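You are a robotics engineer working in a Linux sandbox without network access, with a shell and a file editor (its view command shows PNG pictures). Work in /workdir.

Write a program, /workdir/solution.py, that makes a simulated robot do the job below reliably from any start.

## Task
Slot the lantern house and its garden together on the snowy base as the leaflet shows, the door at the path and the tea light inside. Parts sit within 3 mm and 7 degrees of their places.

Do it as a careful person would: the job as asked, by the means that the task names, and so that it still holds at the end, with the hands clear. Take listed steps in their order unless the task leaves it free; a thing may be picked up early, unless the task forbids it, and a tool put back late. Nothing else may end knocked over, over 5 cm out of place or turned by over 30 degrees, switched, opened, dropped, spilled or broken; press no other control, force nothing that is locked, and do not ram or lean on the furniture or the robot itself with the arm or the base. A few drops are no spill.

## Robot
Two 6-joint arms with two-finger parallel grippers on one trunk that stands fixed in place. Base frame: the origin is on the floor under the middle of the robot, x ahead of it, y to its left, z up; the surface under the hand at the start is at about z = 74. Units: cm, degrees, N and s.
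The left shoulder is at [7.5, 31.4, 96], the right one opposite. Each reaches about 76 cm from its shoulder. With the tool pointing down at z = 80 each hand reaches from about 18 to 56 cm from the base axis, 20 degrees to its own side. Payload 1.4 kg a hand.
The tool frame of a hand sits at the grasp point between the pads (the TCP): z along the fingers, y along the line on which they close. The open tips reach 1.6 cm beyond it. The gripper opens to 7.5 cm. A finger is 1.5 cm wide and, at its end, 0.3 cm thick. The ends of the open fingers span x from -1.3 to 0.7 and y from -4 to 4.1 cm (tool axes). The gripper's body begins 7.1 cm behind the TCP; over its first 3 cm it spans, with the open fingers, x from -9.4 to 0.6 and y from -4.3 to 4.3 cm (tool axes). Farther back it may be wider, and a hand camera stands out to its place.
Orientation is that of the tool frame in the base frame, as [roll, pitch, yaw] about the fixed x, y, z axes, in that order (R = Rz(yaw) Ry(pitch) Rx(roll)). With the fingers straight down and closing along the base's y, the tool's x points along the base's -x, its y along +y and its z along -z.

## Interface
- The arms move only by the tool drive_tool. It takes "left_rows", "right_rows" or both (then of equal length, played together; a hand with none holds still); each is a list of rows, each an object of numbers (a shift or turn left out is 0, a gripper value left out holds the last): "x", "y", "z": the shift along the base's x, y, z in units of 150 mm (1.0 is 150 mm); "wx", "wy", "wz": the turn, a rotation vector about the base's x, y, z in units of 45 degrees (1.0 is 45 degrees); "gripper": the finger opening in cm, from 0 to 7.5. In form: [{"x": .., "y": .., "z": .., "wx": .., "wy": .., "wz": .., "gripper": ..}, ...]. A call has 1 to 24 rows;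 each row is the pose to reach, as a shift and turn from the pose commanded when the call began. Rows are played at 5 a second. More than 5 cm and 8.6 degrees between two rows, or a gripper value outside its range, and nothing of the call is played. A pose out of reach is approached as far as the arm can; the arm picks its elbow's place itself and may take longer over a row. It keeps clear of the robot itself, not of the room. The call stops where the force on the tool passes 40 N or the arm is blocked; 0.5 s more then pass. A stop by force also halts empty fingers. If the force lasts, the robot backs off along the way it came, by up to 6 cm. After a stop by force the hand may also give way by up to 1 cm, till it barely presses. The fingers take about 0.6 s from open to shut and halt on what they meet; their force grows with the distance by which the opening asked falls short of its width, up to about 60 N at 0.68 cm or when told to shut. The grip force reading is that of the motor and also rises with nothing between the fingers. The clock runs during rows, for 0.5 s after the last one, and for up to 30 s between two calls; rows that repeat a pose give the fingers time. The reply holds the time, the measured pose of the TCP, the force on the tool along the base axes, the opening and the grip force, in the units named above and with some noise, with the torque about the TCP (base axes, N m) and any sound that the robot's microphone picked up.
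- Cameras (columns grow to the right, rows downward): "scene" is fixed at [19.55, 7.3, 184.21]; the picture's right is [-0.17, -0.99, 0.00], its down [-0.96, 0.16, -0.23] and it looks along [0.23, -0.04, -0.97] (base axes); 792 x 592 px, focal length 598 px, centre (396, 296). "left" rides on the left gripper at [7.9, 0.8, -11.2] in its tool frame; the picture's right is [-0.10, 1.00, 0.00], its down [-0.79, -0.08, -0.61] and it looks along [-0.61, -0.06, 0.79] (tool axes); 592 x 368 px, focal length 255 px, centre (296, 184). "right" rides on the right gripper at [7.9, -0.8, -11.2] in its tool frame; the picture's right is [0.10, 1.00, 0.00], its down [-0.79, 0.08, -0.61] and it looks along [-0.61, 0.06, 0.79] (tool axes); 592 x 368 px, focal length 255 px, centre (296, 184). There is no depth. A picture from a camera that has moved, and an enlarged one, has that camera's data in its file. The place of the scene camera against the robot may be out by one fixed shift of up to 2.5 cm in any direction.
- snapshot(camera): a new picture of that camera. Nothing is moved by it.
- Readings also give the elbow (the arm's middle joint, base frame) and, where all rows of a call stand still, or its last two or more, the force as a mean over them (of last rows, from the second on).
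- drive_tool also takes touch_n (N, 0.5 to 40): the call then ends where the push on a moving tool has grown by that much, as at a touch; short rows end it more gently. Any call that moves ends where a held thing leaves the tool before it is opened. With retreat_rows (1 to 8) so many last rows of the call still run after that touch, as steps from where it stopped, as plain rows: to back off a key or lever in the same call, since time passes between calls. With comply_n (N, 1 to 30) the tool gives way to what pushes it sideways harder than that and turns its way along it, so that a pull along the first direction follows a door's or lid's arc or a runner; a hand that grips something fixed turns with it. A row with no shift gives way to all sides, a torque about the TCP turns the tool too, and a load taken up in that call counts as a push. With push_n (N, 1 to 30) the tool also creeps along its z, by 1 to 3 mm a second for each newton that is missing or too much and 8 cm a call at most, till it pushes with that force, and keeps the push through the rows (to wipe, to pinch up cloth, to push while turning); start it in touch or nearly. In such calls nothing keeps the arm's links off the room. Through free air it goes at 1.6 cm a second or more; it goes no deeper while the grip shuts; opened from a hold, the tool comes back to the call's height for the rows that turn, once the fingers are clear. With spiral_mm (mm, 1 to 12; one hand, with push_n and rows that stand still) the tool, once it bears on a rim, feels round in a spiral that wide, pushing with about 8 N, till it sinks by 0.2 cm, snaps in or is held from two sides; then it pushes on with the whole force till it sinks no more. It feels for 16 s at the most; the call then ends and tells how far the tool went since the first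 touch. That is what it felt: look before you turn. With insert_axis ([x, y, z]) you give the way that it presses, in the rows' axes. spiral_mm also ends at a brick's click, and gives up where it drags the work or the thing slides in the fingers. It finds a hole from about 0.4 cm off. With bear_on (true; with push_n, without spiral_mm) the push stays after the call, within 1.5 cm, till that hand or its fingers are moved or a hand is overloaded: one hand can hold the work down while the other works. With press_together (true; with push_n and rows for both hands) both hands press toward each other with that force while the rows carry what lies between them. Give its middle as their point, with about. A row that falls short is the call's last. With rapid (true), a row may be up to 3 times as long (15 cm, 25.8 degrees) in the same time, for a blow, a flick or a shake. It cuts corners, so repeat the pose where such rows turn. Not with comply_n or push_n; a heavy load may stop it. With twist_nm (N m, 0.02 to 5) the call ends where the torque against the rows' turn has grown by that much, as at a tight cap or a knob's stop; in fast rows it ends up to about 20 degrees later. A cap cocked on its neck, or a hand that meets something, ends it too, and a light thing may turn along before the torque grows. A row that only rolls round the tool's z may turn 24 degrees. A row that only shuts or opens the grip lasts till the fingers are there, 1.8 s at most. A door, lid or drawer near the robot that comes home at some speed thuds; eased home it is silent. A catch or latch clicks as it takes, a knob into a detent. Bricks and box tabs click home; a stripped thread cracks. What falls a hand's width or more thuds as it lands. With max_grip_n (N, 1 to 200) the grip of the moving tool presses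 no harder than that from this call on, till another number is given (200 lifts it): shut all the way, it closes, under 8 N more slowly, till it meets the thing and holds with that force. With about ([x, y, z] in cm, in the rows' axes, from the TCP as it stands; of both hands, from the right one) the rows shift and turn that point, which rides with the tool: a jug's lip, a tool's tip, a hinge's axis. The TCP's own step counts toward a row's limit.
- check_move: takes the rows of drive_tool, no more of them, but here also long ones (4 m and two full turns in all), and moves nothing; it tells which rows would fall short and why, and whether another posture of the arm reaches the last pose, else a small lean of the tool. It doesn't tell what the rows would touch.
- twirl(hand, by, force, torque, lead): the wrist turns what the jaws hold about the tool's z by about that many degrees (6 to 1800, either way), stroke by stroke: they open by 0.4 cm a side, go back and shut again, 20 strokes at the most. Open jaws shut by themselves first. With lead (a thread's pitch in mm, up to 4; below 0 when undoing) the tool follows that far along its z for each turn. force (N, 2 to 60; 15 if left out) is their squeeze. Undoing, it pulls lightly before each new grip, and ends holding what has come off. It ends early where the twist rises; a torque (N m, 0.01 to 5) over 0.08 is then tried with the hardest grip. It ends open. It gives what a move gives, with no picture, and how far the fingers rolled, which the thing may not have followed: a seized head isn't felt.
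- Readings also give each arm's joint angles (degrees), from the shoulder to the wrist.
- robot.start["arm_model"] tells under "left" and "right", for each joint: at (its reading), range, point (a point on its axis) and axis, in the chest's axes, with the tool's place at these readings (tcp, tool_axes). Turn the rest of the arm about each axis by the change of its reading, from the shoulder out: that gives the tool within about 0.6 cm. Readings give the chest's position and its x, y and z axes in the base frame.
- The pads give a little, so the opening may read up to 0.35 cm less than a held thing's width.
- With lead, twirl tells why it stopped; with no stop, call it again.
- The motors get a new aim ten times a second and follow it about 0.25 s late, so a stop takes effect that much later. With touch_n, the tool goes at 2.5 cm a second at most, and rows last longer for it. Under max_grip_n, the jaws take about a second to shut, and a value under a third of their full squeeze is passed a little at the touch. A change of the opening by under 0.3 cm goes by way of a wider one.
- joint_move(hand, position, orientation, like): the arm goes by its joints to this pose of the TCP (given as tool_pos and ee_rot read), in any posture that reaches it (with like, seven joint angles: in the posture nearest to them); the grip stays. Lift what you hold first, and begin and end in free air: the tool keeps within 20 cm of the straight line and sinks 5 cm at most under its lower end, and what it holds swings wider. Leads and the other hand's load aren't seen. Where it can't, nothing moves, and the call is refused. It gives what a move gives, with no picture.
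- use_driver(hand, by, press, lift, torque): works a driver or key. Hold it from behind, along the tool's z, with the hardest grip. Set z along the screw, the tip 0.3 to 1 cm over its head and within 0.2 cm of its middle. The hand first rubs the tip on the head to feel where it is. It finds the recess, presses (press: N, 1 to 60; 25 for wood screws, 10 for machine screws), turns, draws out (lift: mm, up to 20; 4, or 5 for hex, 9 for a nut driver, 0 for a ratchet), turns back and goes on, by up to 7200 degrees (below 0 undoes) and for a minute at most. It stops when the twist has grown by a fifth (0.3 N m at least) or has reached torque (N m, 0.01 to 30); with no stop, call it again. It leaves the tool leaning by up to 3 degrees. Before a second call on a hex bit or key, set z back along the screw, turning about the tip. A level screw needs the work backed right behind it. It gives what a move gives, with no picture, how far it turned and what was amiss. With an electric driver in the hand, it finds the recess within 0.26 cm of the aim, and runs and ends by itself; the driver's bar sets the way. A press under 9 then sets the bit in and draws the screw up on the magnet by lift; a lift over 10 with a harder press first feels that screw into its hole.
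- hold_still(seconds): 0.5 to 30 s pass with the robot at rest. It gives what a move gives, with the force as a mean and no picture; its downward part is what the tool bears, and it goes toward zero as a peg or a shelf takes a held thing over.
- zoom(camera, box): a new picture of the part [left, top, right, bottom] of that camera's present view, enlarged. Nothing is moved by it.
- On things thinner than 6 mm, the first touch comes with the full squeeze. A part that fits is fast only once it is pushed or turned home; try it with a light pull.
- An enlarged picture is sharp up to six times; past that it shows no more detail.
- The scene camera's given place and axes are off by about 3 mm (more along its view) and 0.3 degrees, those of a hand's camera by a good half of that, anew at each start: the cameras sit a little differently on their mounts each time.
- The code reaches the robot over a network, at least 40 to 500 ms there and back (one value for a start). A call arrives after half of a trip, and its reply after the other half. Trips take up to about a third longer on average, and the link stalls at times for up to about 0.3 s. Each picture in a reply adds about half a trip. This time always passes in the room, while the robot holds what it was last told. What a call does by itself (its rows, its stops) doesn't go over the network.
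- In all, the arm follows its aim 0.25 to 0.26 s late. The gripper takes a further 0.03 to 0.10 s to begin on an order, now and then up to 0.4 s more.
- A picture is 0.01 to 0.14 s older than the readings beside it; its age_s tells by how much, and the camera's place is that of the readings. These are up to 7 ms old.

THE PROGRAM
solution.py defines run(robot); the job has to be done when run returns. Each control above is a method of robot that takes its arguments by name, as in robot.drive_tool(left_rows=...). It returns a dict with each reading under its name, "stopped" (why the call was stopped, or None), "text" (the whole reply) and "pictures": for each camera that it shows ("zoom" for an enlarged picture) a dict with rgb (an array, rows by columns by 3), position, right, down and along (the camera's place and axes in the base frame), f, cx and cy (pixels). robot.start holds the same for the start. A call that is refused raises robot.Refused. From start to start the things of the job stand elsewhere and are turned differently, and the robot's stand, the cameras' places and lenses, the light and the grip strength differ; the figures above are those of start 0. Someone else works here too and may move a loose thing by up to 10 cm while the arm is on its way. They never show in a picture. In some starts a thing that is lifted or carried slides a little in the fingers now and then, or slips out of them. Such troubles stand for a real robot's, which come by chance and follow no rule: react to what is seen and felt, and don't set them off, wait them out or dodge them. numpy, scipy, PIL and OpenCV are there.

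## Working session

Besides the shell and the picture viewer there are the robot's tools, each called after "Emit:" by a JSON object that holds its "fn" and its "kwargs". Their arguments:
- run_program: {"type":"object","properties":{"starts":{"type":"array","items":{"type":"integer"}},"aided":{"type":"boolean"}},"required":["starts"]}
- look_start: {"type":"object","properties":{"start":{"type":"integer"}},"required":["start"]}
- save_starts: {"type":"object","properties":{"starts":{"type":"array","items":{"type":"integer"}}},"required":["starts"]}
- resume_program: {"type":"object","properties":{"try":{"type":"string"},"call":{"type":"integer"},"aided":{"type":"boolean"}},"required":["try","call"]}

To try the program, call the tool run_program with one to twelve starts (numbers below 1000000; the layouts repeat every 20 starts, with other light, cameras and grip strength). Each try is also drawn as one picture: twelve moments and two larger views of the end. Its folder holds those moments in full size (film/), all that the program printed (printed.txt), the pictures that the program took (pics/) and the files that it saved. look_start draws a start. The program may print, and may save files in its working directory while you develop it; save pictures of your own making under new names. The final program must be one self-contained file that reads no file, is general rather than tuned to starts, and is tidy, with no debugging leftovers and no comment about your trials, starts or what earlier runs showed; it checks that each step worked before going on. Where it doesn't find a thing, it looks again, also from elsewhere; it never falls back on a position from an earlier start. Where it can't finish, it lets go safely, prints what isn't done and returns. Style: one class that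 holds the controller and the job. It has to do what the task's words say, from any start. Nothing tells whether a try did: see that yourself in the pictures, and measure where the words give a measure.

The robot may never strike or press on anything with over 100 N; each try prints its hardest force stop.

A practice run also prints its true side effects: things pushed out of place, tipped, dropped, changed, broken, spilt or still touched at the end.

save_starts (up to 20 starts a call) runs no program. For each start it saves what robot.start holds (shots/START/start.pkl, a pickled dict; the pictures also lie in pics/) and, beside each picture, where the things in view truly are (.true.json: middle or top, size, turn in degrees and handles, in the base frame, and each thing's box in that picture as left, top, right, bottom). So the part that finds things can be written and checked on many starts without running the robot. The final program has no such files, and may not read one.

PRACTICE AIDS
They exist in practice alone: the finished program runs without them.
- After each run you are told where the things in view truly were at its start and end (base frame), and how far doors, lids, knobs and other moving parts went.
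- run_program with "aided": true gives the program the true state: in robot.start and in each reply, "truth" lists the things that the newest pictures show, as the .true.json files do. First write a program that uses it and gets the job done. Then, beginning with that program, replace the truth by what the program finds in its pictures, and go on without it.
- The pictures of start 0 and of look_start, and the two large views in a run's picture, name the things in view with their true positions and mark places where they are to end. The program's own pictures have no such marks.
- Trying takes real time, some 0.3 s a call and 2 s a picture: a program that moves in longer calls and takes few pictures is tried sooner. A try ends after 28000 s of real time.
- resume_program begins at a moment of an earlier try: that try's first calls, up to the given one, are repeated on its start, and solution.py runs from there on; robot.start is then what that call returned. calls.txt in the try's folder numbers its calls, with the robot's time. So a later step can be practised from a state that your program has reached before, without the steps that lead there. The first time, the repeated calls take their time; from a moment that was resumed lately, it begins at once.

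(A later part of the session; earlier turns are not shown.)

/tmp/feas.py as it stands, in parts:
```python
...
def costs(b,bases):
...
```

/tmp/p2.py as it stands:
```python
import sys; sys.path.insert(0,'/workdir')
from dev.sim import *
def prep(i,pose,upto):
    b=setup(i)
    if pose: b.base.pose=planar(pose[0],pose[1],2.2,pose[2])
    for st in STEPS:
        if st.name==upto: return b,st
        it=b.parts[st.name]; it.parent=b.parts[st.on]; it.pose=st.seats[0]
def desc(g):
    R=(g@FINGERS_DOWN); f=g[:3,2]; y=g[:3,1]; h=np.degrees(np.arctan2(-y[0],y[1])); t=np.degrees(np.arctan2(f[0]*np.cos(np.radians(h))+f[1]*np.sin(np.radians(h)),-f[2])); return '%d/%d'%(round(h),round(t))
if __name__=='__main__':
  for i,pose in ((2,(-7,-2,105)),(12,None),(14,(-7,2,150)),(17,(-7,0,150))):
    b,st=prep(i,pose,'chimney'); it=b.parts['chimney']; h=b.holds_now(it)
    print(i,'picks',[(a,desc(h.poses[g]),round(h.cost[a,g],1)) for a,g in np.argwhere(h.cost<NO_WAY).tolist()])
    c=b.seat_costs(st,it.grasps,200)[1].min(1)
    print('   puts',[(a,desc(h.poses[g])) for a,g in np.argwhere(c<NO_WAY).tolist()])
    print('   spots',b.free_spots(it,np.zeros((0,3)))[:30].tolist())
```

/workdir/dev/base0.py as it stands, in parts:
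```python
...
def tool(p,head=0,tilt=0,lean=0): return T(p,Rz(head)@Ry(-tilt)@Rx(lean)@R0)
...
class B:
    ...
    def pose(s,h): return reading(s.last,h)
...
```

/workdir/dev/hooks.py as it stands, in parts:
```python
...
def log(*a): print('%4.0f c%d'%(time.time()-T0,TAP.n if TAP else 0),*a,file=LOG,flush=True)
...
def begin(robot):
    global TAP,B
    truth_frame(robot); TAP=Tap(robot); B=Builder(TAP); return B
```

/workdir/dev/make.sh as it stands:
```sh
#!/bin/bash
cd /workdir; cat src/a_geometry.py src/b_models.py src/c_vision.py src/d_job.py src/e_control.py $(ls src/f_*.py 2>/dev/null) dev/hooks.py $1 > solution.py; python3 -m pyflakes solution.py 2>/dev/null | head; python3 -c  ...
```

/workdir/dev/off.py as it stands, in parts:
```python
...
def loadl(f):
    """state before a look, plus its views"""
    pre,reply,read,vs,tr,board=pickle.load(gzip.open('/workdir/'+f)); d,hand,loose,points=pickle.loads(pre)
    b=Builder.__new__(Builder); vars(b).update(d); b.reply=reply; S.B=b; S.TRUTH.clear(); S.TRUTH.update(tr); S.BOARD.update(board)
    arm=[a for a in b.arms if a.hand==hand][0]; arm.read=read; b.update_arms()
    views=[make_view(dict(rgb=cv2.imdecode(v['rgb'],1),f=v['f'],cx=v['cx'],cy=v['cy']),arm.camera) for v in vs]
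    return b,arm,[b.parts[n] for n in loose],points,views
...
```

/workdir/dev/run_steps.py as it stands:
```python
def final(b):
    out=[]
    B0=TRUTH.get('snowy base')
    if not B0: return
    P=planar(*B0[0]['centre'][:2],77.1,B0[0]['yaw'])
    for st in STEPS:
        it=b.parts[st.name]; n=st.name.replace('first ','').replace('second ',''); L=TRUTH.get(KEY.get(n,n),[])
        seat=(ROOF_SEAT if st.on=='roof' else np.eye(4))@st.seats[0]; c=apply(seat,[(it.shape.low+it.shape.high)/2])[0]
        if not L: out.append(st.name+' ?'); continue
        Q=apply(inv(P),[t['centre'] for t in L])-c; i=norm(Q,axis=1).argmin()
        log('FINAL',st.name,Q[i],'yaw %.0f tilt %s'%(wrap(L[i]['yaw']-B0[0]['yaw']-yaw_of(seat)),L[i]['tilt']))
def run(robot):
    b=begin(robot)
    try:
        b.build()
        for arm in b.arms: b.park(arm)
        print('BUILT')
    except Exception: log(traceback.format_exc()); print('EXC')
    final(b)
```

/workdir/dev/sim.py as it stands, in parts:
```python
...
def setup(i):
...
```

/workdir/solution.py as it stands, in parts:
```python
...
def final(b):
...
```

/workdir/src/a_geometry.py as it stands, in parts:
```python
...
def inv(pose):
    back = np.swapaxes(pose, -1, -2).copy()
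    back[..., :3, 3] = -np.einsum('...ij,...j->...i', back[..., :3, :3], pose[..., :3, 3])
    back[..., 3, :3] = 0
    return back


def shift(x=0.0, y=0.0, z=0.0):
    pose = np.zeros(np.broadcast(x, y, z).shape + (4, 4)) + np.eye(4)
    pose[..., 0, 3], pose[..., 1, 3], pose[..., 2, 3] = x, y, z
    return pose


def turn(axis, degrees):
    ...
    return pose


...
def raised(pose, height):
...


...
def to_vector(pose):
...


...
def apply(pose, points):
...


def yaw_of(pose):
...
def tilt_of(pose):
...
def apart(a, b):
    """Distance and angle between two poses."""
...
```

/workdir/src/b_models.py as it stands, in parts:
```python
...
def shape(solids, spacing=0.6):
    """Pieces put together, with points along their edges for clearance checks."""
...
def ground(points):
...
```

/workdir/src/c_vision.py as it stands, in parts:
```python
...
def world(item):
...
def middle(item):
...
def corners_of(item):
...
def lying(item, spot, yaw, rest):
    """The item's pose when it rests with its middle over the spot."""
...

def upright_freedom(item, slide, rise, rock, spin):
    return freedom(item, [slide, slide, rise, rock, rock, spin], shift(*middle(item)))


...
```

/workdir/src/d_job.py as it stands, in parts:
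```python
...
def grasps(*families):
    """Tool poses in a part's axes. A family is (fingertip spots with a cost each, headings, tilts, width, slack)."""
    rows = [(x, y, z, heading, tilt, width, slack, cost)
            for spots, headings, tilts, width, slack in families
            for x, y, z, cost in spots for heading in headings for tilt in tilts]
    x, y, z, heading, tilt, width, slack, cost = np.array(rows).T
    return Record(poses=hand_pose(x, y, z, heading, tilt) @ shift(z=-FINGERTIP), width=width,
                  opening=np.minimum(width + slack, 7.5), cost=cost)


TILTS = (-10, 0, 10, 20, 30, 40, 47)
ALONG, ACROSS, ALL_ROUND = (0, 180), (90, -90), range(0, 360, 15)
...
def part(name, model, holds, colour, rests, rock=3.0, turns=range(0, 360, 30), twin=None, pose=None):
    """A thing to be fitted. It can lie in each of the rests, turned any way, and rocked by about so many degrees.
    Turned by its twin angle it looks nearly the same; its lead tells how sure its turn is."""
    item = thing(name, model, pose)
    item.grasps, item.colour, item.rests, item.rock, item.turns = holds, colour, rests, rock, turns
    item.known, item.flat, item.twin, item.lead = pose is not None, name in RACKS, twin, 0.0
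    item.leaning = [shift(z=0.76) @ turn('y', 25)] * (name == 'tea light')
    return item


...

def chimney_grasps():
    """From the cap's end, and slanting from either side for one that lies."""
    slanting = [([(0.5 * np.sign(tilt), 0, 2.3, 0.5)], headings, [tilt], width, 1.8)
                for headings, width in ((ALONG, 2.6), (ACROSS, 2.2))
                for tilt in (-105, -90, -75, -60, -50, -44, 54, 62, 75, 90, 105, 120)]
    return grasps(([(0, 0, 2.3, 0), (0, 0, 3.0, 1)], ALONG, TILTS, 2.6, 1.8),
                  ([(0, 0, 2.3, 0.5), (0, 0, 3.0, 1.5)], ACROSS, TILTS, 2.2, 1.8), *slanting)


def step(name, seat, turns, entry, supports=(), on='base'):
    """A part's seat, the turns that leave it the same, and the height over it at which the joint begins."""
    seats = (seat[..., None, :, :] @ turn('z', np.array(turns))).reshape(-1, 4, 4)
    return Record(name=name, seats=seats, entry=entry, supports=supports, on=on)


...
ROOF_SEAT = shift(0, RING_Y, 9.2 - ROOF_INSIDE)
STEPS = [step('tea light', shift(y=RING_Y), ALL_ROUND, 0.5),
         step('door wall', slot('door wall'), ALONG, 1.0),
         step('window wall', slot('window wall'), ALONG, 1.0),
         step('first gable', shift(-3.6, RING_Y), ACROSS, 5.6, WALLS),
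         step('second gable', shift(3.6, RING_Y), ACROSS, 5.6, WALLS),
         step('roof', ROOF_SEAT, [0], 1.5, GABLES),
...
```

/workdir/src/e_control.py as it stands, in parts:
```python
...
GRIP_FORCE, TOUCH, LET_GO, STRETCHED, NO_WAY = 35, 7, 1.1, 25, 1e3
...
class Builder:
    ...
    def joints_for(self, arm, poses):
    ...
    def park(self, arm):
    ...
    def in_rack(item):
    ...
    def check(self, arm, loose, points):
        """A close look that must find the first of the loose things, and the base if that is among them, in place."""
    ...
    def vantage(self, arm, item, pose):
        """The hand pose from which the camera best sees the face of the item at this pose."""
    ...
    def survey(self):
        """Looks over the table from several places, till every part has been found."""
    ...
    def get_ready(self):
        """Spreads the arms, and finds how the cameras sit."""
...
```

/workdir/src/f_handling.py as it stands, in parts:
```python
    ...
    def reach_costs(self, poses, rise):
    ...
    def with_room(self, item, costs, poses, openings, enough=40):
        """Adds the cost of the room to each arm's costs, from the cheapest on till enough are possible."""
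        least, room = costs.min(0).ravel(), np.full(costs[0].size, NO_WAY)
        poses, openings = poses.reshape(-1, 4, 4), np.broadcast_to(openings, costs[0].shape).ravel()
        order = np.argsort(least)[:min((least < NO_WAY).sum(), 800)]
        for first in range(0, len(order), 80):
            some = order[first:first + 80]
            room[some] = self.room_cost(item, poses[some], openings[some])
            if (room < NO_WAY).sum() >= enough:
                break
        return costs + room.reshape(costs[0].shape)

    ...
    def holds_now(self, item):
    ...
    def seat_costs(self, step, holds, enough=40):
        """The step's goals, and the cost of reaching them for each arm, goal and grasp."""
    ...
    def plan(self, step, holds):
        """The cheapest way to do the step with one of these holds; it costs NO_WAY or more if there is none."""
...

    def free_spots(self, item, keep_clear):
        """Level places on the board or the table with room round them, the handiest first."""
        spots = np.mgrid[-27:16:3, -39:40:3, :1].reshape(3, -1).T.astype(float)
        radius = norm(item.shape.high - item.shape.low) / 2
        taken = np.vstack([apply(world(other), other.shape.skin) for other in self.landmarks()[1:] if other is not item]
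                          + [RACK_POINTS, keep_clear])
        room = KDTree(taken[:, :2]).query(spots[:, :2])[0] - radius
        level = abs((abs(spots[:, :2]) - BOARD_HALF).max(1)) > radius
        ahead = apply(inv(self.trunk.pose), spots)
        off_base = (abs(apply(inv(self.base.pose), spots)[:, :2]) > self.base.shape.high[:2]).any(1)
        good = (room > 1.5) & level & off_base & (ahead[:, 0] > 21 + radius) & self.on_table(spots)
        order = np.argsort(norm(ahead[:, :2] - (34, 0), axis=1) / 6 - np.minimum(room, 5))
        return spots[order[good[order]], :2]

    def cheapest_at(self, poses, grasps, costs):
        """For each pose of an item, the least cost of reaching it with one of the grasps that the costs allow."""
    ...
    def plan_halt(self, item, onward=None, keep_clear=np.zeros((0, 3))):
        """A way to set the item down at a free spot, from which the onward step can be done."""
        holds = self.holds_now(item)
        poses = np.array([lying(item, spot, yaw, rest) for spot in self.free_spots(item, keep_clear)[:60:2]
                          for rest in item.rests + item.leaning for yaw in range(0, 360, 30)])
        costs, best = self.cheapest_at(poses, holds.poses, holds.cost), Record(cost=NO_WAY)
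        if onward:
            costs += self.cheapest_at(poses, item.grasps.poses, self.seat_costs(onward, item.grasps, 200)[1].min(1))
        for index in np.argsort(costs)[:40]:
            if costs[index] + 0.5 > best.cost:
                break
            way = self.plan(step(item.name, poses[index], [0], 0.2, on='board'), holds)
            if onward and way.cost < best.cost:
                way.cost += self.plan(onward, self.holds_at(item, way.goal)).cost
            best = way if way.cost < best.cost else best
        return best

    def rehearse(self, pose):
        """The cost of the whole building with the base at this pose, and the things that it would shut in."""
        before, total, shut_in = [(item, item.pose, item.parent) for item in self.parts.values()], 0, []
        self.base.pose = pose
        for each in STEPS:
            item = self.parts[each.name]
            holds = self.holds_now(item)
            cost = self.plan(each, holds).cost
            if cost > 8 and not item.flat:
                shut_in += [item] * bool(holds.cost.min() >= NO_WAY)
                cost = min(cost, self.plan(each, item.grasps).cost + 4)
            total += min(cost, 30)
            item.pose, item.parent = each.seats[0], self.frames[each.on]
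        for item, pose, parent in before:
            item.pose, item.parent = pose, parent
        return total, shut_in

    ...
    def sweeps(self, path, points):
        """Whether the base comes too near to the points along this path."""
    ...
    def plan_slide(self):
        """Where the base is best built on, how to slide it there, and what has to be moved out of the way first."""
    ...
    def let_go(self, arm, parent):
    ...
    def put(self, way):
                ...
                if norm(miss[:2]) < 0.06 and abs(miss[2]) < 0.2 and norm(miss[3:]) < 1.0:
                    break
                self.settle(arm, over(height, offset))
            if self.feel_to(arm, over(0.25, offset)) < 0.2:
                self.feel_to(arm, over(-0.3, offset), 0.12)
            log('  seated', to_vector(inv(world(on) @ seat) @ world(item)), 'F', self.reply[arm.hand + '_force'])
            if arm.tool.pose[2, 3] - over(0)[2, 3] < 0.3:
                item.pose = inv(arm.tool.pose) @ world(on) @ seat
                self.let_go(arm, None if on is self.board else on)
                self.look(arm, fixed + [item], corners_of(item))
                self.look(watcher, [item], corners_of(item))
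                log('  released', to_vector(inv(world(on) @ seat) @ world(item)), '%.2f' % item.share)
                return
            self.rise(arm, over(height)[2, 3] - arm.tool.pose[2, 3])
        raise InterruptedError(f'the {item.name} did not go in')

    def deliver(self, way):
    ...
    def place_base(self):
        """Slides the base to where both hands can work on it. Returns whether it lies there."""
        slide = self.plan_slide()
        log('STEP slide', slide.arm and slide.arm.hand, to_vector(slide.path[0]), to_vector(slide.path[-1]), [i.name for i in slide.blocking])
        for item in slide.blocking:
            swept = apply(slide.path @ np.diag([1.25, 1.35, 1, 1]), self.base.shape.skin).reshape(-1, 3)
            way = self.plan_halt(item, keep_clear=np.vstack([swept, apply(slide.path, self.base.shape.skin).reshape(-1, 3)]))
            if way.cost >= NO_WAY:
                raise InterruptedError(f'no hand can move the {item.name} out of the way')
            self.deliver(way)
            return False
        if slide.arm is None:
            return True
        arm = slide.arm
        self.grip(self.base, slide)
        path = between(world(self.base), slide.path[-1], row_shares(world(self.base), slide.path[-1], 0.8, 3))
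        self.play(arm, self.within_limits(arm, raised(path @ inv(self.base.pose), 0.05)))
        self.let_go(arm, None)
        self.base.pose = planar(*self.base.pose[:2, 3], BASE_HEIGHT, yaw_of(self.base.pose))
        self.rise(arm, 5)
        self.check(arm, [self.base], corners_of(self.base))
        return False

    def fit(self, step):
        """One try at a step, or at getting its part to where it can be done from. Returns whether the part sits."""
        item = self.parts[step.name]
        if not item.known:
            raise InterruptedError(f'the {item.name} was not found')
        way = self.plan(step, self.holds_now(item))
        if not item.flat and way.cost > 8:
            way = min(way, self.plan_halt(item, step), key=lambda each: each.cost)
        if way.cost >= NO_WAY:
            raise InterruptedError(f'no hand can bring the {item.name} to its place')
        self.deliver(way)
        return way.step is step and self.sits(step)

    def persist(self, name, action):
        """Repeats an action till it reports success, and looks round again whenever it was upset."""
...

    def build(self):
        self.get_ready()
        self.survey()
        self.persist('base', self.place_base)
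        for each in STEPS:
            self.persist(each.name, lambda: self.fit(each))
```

```bash
cd /workdir; python3 - <<'EOF'
p='src/d_job.py'; s=open(p).read()
a=s.index("def chimney_grasps"); b=s.index("def step(")
s=s[:a]+'''def chimney_grasps():
    """From the cap's end, and slanting from either side for one that lies."""
    slants = (-105, -90, -75, -60, -50, -44, 52, 62, 75, 90, 105, 120)
    return grasps(*[([(x, 0, 2.3, cost), (x, 0, 3.35, cost + 1)], headings, [tilt], width, 1.8)
                    for headings, width, cost in ((ALONG, 2.6, 0), (ACROSS, 2.2, 0.5))
                    for tilt in TILTS + slants for x in [0.5 * np.sign(tilt) * (tilt in slants)]])


'''+s[b:]
s=s.replace('''    rows = [(x, y, z, heading''','''    rows = [(x, y, z, heading''')
open(p,'w').write(s)
p='src/f_handling.py'; s=open(p).read()
s=s.replace('''        order = np.argsort(least)[:min((least < NO_WAY).sum(), 800)]
''','''        rank = least.reshape(-1, costs.shape[-1]).argsort(0).argsort(0).ravel()
        order = np.argsort(least + 2 * rank)[:min((least < NO_WAY).sum(), 800)]
''')
s=s.replace('''        for index in np.argsort(costs)[:40]:
            if costs[index] + 0.5 > best.cost:
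                break
''','''        for count, index in enumerate(np.argsort(costs)[:300]):
            if costs[index] + count / 20 >= best.cost or costs[index] >= NO_WAY:
                break
''')
s=s.replace('''            if cost > 8 and not item.flat:
                shut_in += [item] * bool(holds.cost.min() >= NO_WAY)
''','''            if cost > 8 and not item.flat:
                shut_in += [item] * bool(holds.cost.min() >= NO_WAY)
''')
s=s.replace('''        way = self.plan(step, self.holds_now(item))
        if not item.flat and way.cost > 8:
            way = min(way, self.plan_halt(item, step), key=lambda each: each.cost)
''','''        way = self.plan_route(step)
''')
s=s.replace('''    def rehearse(self''','''    def plan_route(self, goal):
        """The way to do a step, or else the first leg of a way round by one or two halts."""
        item = self.parts[goal.name]
        way = self.plan(goal, self.holds_now(item))
        if not item.flat and way.cost > 8:
            way = min(way, self.plan_halt(item, goal), key=lambda each: each.cost)
        if not item.flat and way.cost >= NO_WAY:
            places = [lying(item, spot, 0, item.rests[0]) for spot in self.free_spots(item)[:40:4]]
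            stand = step(item.name, np.array(places), ALL_ROUND[::2], 0.2, on='board')
            way = self.plan(stand, self.holds_now(item)) if tilt_of(world(item)) > 45 else way
            way = way if way.cost < NO_WAY else self.plan_halt(item, stand)
        return way

    def rehearse(self''')
s=s.replace("def free_spots(self, item, keep_clear):","def free_spots(self, item, keep_clear=np.zeros((0, 3))):")
s=s.replace('''            if way.cost >= NO_WAY:
                raise InterruptedError(f'no hand can move the {item.name} out of the way')
            self.deliver(way)
            return False
''','''            if way.cost < NO_WAY:
                self.deliver(way)
                return False
            if slide.arm and self.sweeps(slide.path, corners_of(item)):
                raise InterruptedError(f'no hand can move the {item.name} out of the way')
''')
s=s.replace('''        self.check(arm, [self.base], corners_of(self.base))
        return False
''','''        self.check(arm, [self.base], corners_of(self.base))
        distance, angle = apart(self.base.pose, slide.path[-1])
        return distance < 1 and angle < 5
''')
open(p,'w').write(s)
EOF
cat > dev/plan_all.py <<'EOF'
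import sys; sys.path.insert(0,'/workdir')
from dev.sim import *
import time
for i in map(int,sys.argv[1:]):
    b=setup(i); t=time.time(); out=[]
    for k in range(5):
        sl=b.plan_slide(); moved=False
        for it in sl.blocking:
            w=b.plan_halt(it,keep_clear=np.vstack([apply(sl.path@m,b.base.shape.skin).reshape(-1,3) for m in (np.eye(4),np.diag([1.25,1.35,1,1]))])); out.append('aside %s %.0f'%(it.name,w.cost))
            if w.cost<NO_WAY: it.pose=w.goal; moved=True; break
        if moved: continue
        if sl.arm: b.base.pose=sl.path[-1]; out.append('slide %s (%d %d %d)'%(sl.arm.hand[0],*b.base.pose[:2,3].round(),round(yaw_of(b.base.pose))))
        break
    out.append('%.0fs'%(time.time()-t))
    for st in STEPS:
        it=b.parts[st.name]
        for k in range(4):
            w=b.plan_route(st)
            if w.cost>=NO_WAY or w.step is st: break
            out.append('[%s%.0f]'%(w.arm.hand[0],w.cost)); it.pose=w.goal
        out.append('%s%.1f'%(w.arm.hand[0],w.cost) if w.cost<NO_WAY else 'NONE')
        it.parent=b.parts[st.on]; it.pose=st.seats[0]
    print(i,*out,'%.0fs'%(time.time()-t),flush=True)
EOF
export OMP_NUM_THREADS=1; dev/make.sh dev/run_steps.py; python3 dev/plan_all.py 5 14 0 & python3 dev/plan_all.py 17 12 2; wait
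```

```text
17 slide l (-9 0 120) 9s l3.3 l0.7 l0.7 l1.3 r1.6 [r3] l1.0 l4.7 l0.9 l1.1 r3.5 l5.3 l1.7 l1.4 11s
5 slide l (-9 0 120) 8s NONE l0.7 l0.6 r1.0 r1.0 [r3] r1.3 r2.0 l0.8 l1.0 r2.3 r4.1 l0.9 l0.9 12s
14 slide l (-9 0 120) 9s l3.7 l0.7 l0.6 r0.7 r0.8 r1.5 [r8] r7.0 l0.8 l1.1 r2.0 r3.4 l0.9 l0.7 12s
12 10s l1.9 l0.9 l0.7 r0.9 r0.8 r0.8 [l8] l0.8 l1.2 l1.0 r2.4 r2.4 l0.7 l0.6 13s
2 slide l (-3 -2 135) 13s l1.9 l0.9 l0.7 r0.8 r0.8 r1.0 r1.7 l1.5 l1.1 r2.1 r2.5 l0.9 l0.7 14s
0 slide l (-7 -2 -105) 11s [l5] l2.0 l0.6 l0.7 l1.0 l1.3 r1.9 [r6] l1.2 l0.7 l0.8 l5.8 r2.6 l0.8 l0.7 16s
```

```bash
cd /workdir; cat > /tmp/p4.py <<'EOF'
import sys; sys.path.insert(0,'/workdir'); sys.path.insert(0,'/tmp')
from p2 import *
b,st=prep(5,(-9,0,120),'tea light'); item=b.parts['tea light']; holds=b.holds_now(item)
print([(a,desc(holds.poses[g]),round(holds.cost[a,g],1)) for a,g in np.argwhere(holds.cost<NO_WAY).tolist()], len(holds.poses), (b.reach_costs(world(item)@holds.poses,3)<NO_WAY).sum())
poses = np.array([lying(item, spot, yaw, rest) for spot in b.free_spots(item)[:60:2] for rest in item.rests + item.leaning for yaw in range(0, 360, 30)])
c1=b.cheapest_at(poses, holds.poses, holds.cost); sc=b.seat_costs(st, item.grasps, 200)[1].min(1); c2=b.cheapest_at(poses, item.grasps.poses, sc)
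print((c1<NO_WAY).sum(),(c2<NO_WAY).sum(),(c1+c2<NO_WAY).sum(),(sc<NO_WAY).sum())
for i in np.argsort(c1+c2)[:10]:
    w=b.plan(step(item.name, poses[i], [0], 0.2, on='board'), holds); print(to_vector(poses[i]),c1[i],c2[i],w.cost, corners_of(Record(pose=poses[i],parent=None,shape=item.shape))[:,2].min())
EOF
python3 /tmp/p4.py 2>&1 | sed 's/np.float64//g'
```

```text
[(0, '-120/60', (1.1)), (0, '-75/60', (1.3)), (0, '-75/72', (1.8))] 240 12
0 683 0 264
[-21.   -6.   -0.9   0.    0.  180. ] 1000.0 1.658645705547181 2001.1209116682505 -0.9
[-21.   -6.   -0.9   0.    0.  150. ] 1000.0 1.660885112365008 2001.1209116682505 -0.9
[-21.   -6.   -0.9   0.    0.  120. ] 1000.0 1.6642955971688935 1004.2656953131136 -0.9
[-21.   -6.   -0.9   0.    0.   90. ] 1000.0 1.6680831382021168 1005.3670108783161 -0.9
[ -21.    -6.    -0.9   -0.    -0.  -150. ] 1000.0 1.6703467095679736 2001.1209116682505 -0.9
[-21.   -6.   -0.9   0.    0.   60. ] 1000.0 1.6712931701495883 1004.2847385760803 -0.9
[-24.   -6.   -0.9   0.    0.  180. ] 1000.0 1.6753641850636332 2001.1209116682505 -0.9
[-21.   -6.   -0.9   0.    0.   30. ] 1000.0 1.6760733830028594 1003.9619781961267 -0.9
[-24.   -6.   -0.9   0.    0.  150. ] 1000.0 1.677888159833569 2001.1209116682505 -0.9
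[-21.   -6.   -0.9   0.    0.    0. ] 1000.0 1.6812465586346572 1005.161545781504 -0.9
```

```bash
cd /workdir; python3 - <<'EOF'
p='src/d_job.py'; s=open(p).read()
s=s.replace("    item.leaning = [shift(z=0.76) @ turn('y', 25)] * (name == 'tea light')\n","")
open(p,'w').write(s)
p='src/c_vision.py'; s=open(p).read()
s=s.replace('''def upright_freedom(''','''def as_it_lies(item):
    """The item's present tilt, as a rest."""
    pose = shift(*-world(item)[:3, 3]) @ world(item)
    return raised(pose, -apply(pose, item.shape.corners)[:, 2].min())


def settled(item):
    """The pose into which the item falls when it is let go on level ground."""
    turned = min((world(item) @ inv(rest) for rest in item.rests), key=tilt_of)
    return lying(item, middle(item)[:2], yaw_of(turned), inv(turned) @ world(item))


def upright_freedom(''')
open(p,'w').write(s)
p='src/f_handling.py'; s=open(p).read()
s=s.replace('''        holds = self.holds_now(item)
        poses = np.array([lying(item, spot, yaw, rest) for spot in self.free_spots(item, keep_clear)[:60:2]
                          for rest in item.rests + item.leaning for yaw in range(0, 360, 30)])
''','''        holds, rests = self.holds_now(item), item.rests + [as_it_lies(item)] * (apart(world(item), settled(item))[1] > 12)
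        poses = np.array([lying(item, spot, yaw, rest) for spot in self.free_spots(item, keep_clear)[:60:2]
                          for rest in rests[:len(item.rests) if item.parent else None] for yaw in range(0, 360, 30)])
''')
s=s.replace('''                self.let_go(arm, None if on is self.board else on)
''','''                self.let_go(arm, None if on is self.board else on)
                if on is self.board and not self.in_rack(item):
                    item.pose = settled(item)
''')
s=s.replace('''    def build(self):
        self.get_ready()
        self.survey()
        self.persist('base', self.place_base)
        for each in STEPS:
            self.persist(each.name, lambda: self.fit(each))''','''    def build(self):
        self.get_ready()
        self.survey()
        self.persist('base', self.place_base)
        for each in STEPS:
            self.persist(each.name, lambda: self.fit(each))
''')
open(p,'w').write(s)
EOF
cat > dev/run_steps.py <<'EOF'
def run(robot):
    b=begin(robot)
    try:
        b.get_ready(); b.survey(); b.persist('base',b.place_base); bad=set()
        for st in STEPS:
            if bad & {st.on,*st.supports}: bad.add(st.name); continue
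            for k in range(4):
                try:
                    if b.fit(st): break
                except InterruptedError as e:
                    print(e); log('NOTE',e); it=b.parts[st.name]
                    if it.flat and not it.known: bad.add(st.name); it.pose=shift(0,0,-50); it.known=True; it.parent=b.board; break
                    b.survey()
            else:
                bad.add(st.name); print('FAILED',st.name)
                if any(a.load for a in b.arms): break
        for arm in b.arms: b.park(arm)
        print('BUILT, not done:',bad)
    except Exception: log(traceback.format_exc()); print('EXC')
    final(b)
EOF
export OMP_NUM_THREADS=1; dev/make.sh dev/run_steps.py; python3 dev/plan_all.py 5 & python3 dev/plan_all.py 0;  wait; cat > /tmp/w.py <<'EOF'
import sys; sys.path.insert(0,'/workdir')
from dev.off import *
import time
for f in ('runs/011_start10/l328.pk','runs/011_start7/l310.pk','runs/011_start7/l141.pk','runs/011_start8/l158.pk'):
  try: b,arm,loose,points,views=loadl(f)
  except FileNotFoundError: print(f,'none'); continue
  other=b.other(arm); item=arm.load or b.parts['roof']; t=time.time()
  v=b.vantage(other,item,raised(world(b.base)@ROOF_SEAT,1)); print(other.hand,(inv(b.trunk.pose)@v)[:3,3],(inv(b.trunk.pose)@arm.tool.pose)[:3,3],b.joints_for(other,v),time.time()-t)
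EOF
python3 /tmp/w.py
```

```text
left [30. 38. 98.] [30.58 12.89 96.58] [-38.96  -4.43 112.73  72.77  46.14 -91.58] 0.05698251724243164
left [22. 38. 98.] [31.88  9.85 96.89] [-56.67 -24.69 127.49  80.17  45.57 -92.76] 0.0565037727355957
runs/011_start7/l141.pk none
right [38. -2. 98.] [41.03 19.84 84.02] [ 32.88   4.46 108.43  25.58  72.93 -18.11] 0.10212159156799316Traceback (most recent call last):
  File "/workdir/dev/plan_all.py", line 18, in <module>
    w=b.plan_route(st)
  File "/workdir/solution.py", line 1422, in plan_route
    way = min(way, self.plan_halt(item, goal), key=lambda each: each.cost)
                   ~~~~~~~~~~~~~~^^^^^^^^^^^^
  File "/workdir/solution.py", line 1402, in plan_halt
    holds, rests = self.holds_now(item), item.rests + [as_it_lies(item)] * (apart(world(item), settled(item))[1] > 12)
                                                      ~~~~~~~~~~~~~~~~~~~^~~~~~~~~~~~~~~~~~~~~~~~~~~~~~~~~~~~~~~~~~~~~
TypeError: can't multiply sequence by non-int of type 'numpy.bool'
Traceback (most recent call last):
  File "/workdir/dev/plan_all.py", line 18, in <module>
    w=b.plan_route(st)
  File "/workdir/solution.py", line 1422, in plan_route
    way = min(way, self.plan_halt(item, goal), key=lambda each: each.cost)
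                   ~~~~~~~~~~~~~~^^^^^^^^^^^^
  File "/workdir/solution.py", line 1402, in plan_halt
    holds, rests = self.holds_now(item), item.rests + [as_it_lies(item)] * (apart(world(item), settled(item))[1] > 12)
                                                      ~~~~~~~~~~~~~~~~~~~^~~~~~~~~~~~~~~~~~~~~~~~~~~~~~~~~~~~~~~~~~~~~
TypeError: can't multiply sequence by non-int of type 'numpy.bool'
```

```bash
cd /workdir; python3 - <<'EOF'
p='src/f_handling.py'; s=open(p).read()
s=s.replace('''        holds, rests = self.holds_now(item), item.rests + [as_it_lies(item)] * (apart(world(item), settled(item))[1] > 12)
''','''        holds, leans = self.holds_now(item), not item.parent and apart(world(item), settled(item))[1] > 12
''').replace("for rest in rests[:len(item.rests) if item.parent else None] for yaw","for rest in item.rests + ([as_it_lies(item)] if leans else []) for yaw")
open(p,'w').write(s)
EOF
export OMP_NUM_THREADS=1; dev/make.sh dev/run_steps.py; python3 dev/plan_all.py 5 & python3 dev/plan_all.py 0;  wait
```

```text
5 slide l (-9 0 120) 9s [l4] l2.1 l0.7 l0.6 r1.0 r1.0 [r3] r1.3 r2.0 l0.8 l1.0 r2.3 r4.1 l0.9 l0.9 12s
0 slide l (-7 -2 -105) 10s [l5] l2.3 l0.6 l0.7 l1.0 l1.3 r1.9 [r6] l1.2 l0.7 l0.8 l5.8 r2.6 l0.8 l0.7 13s
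```

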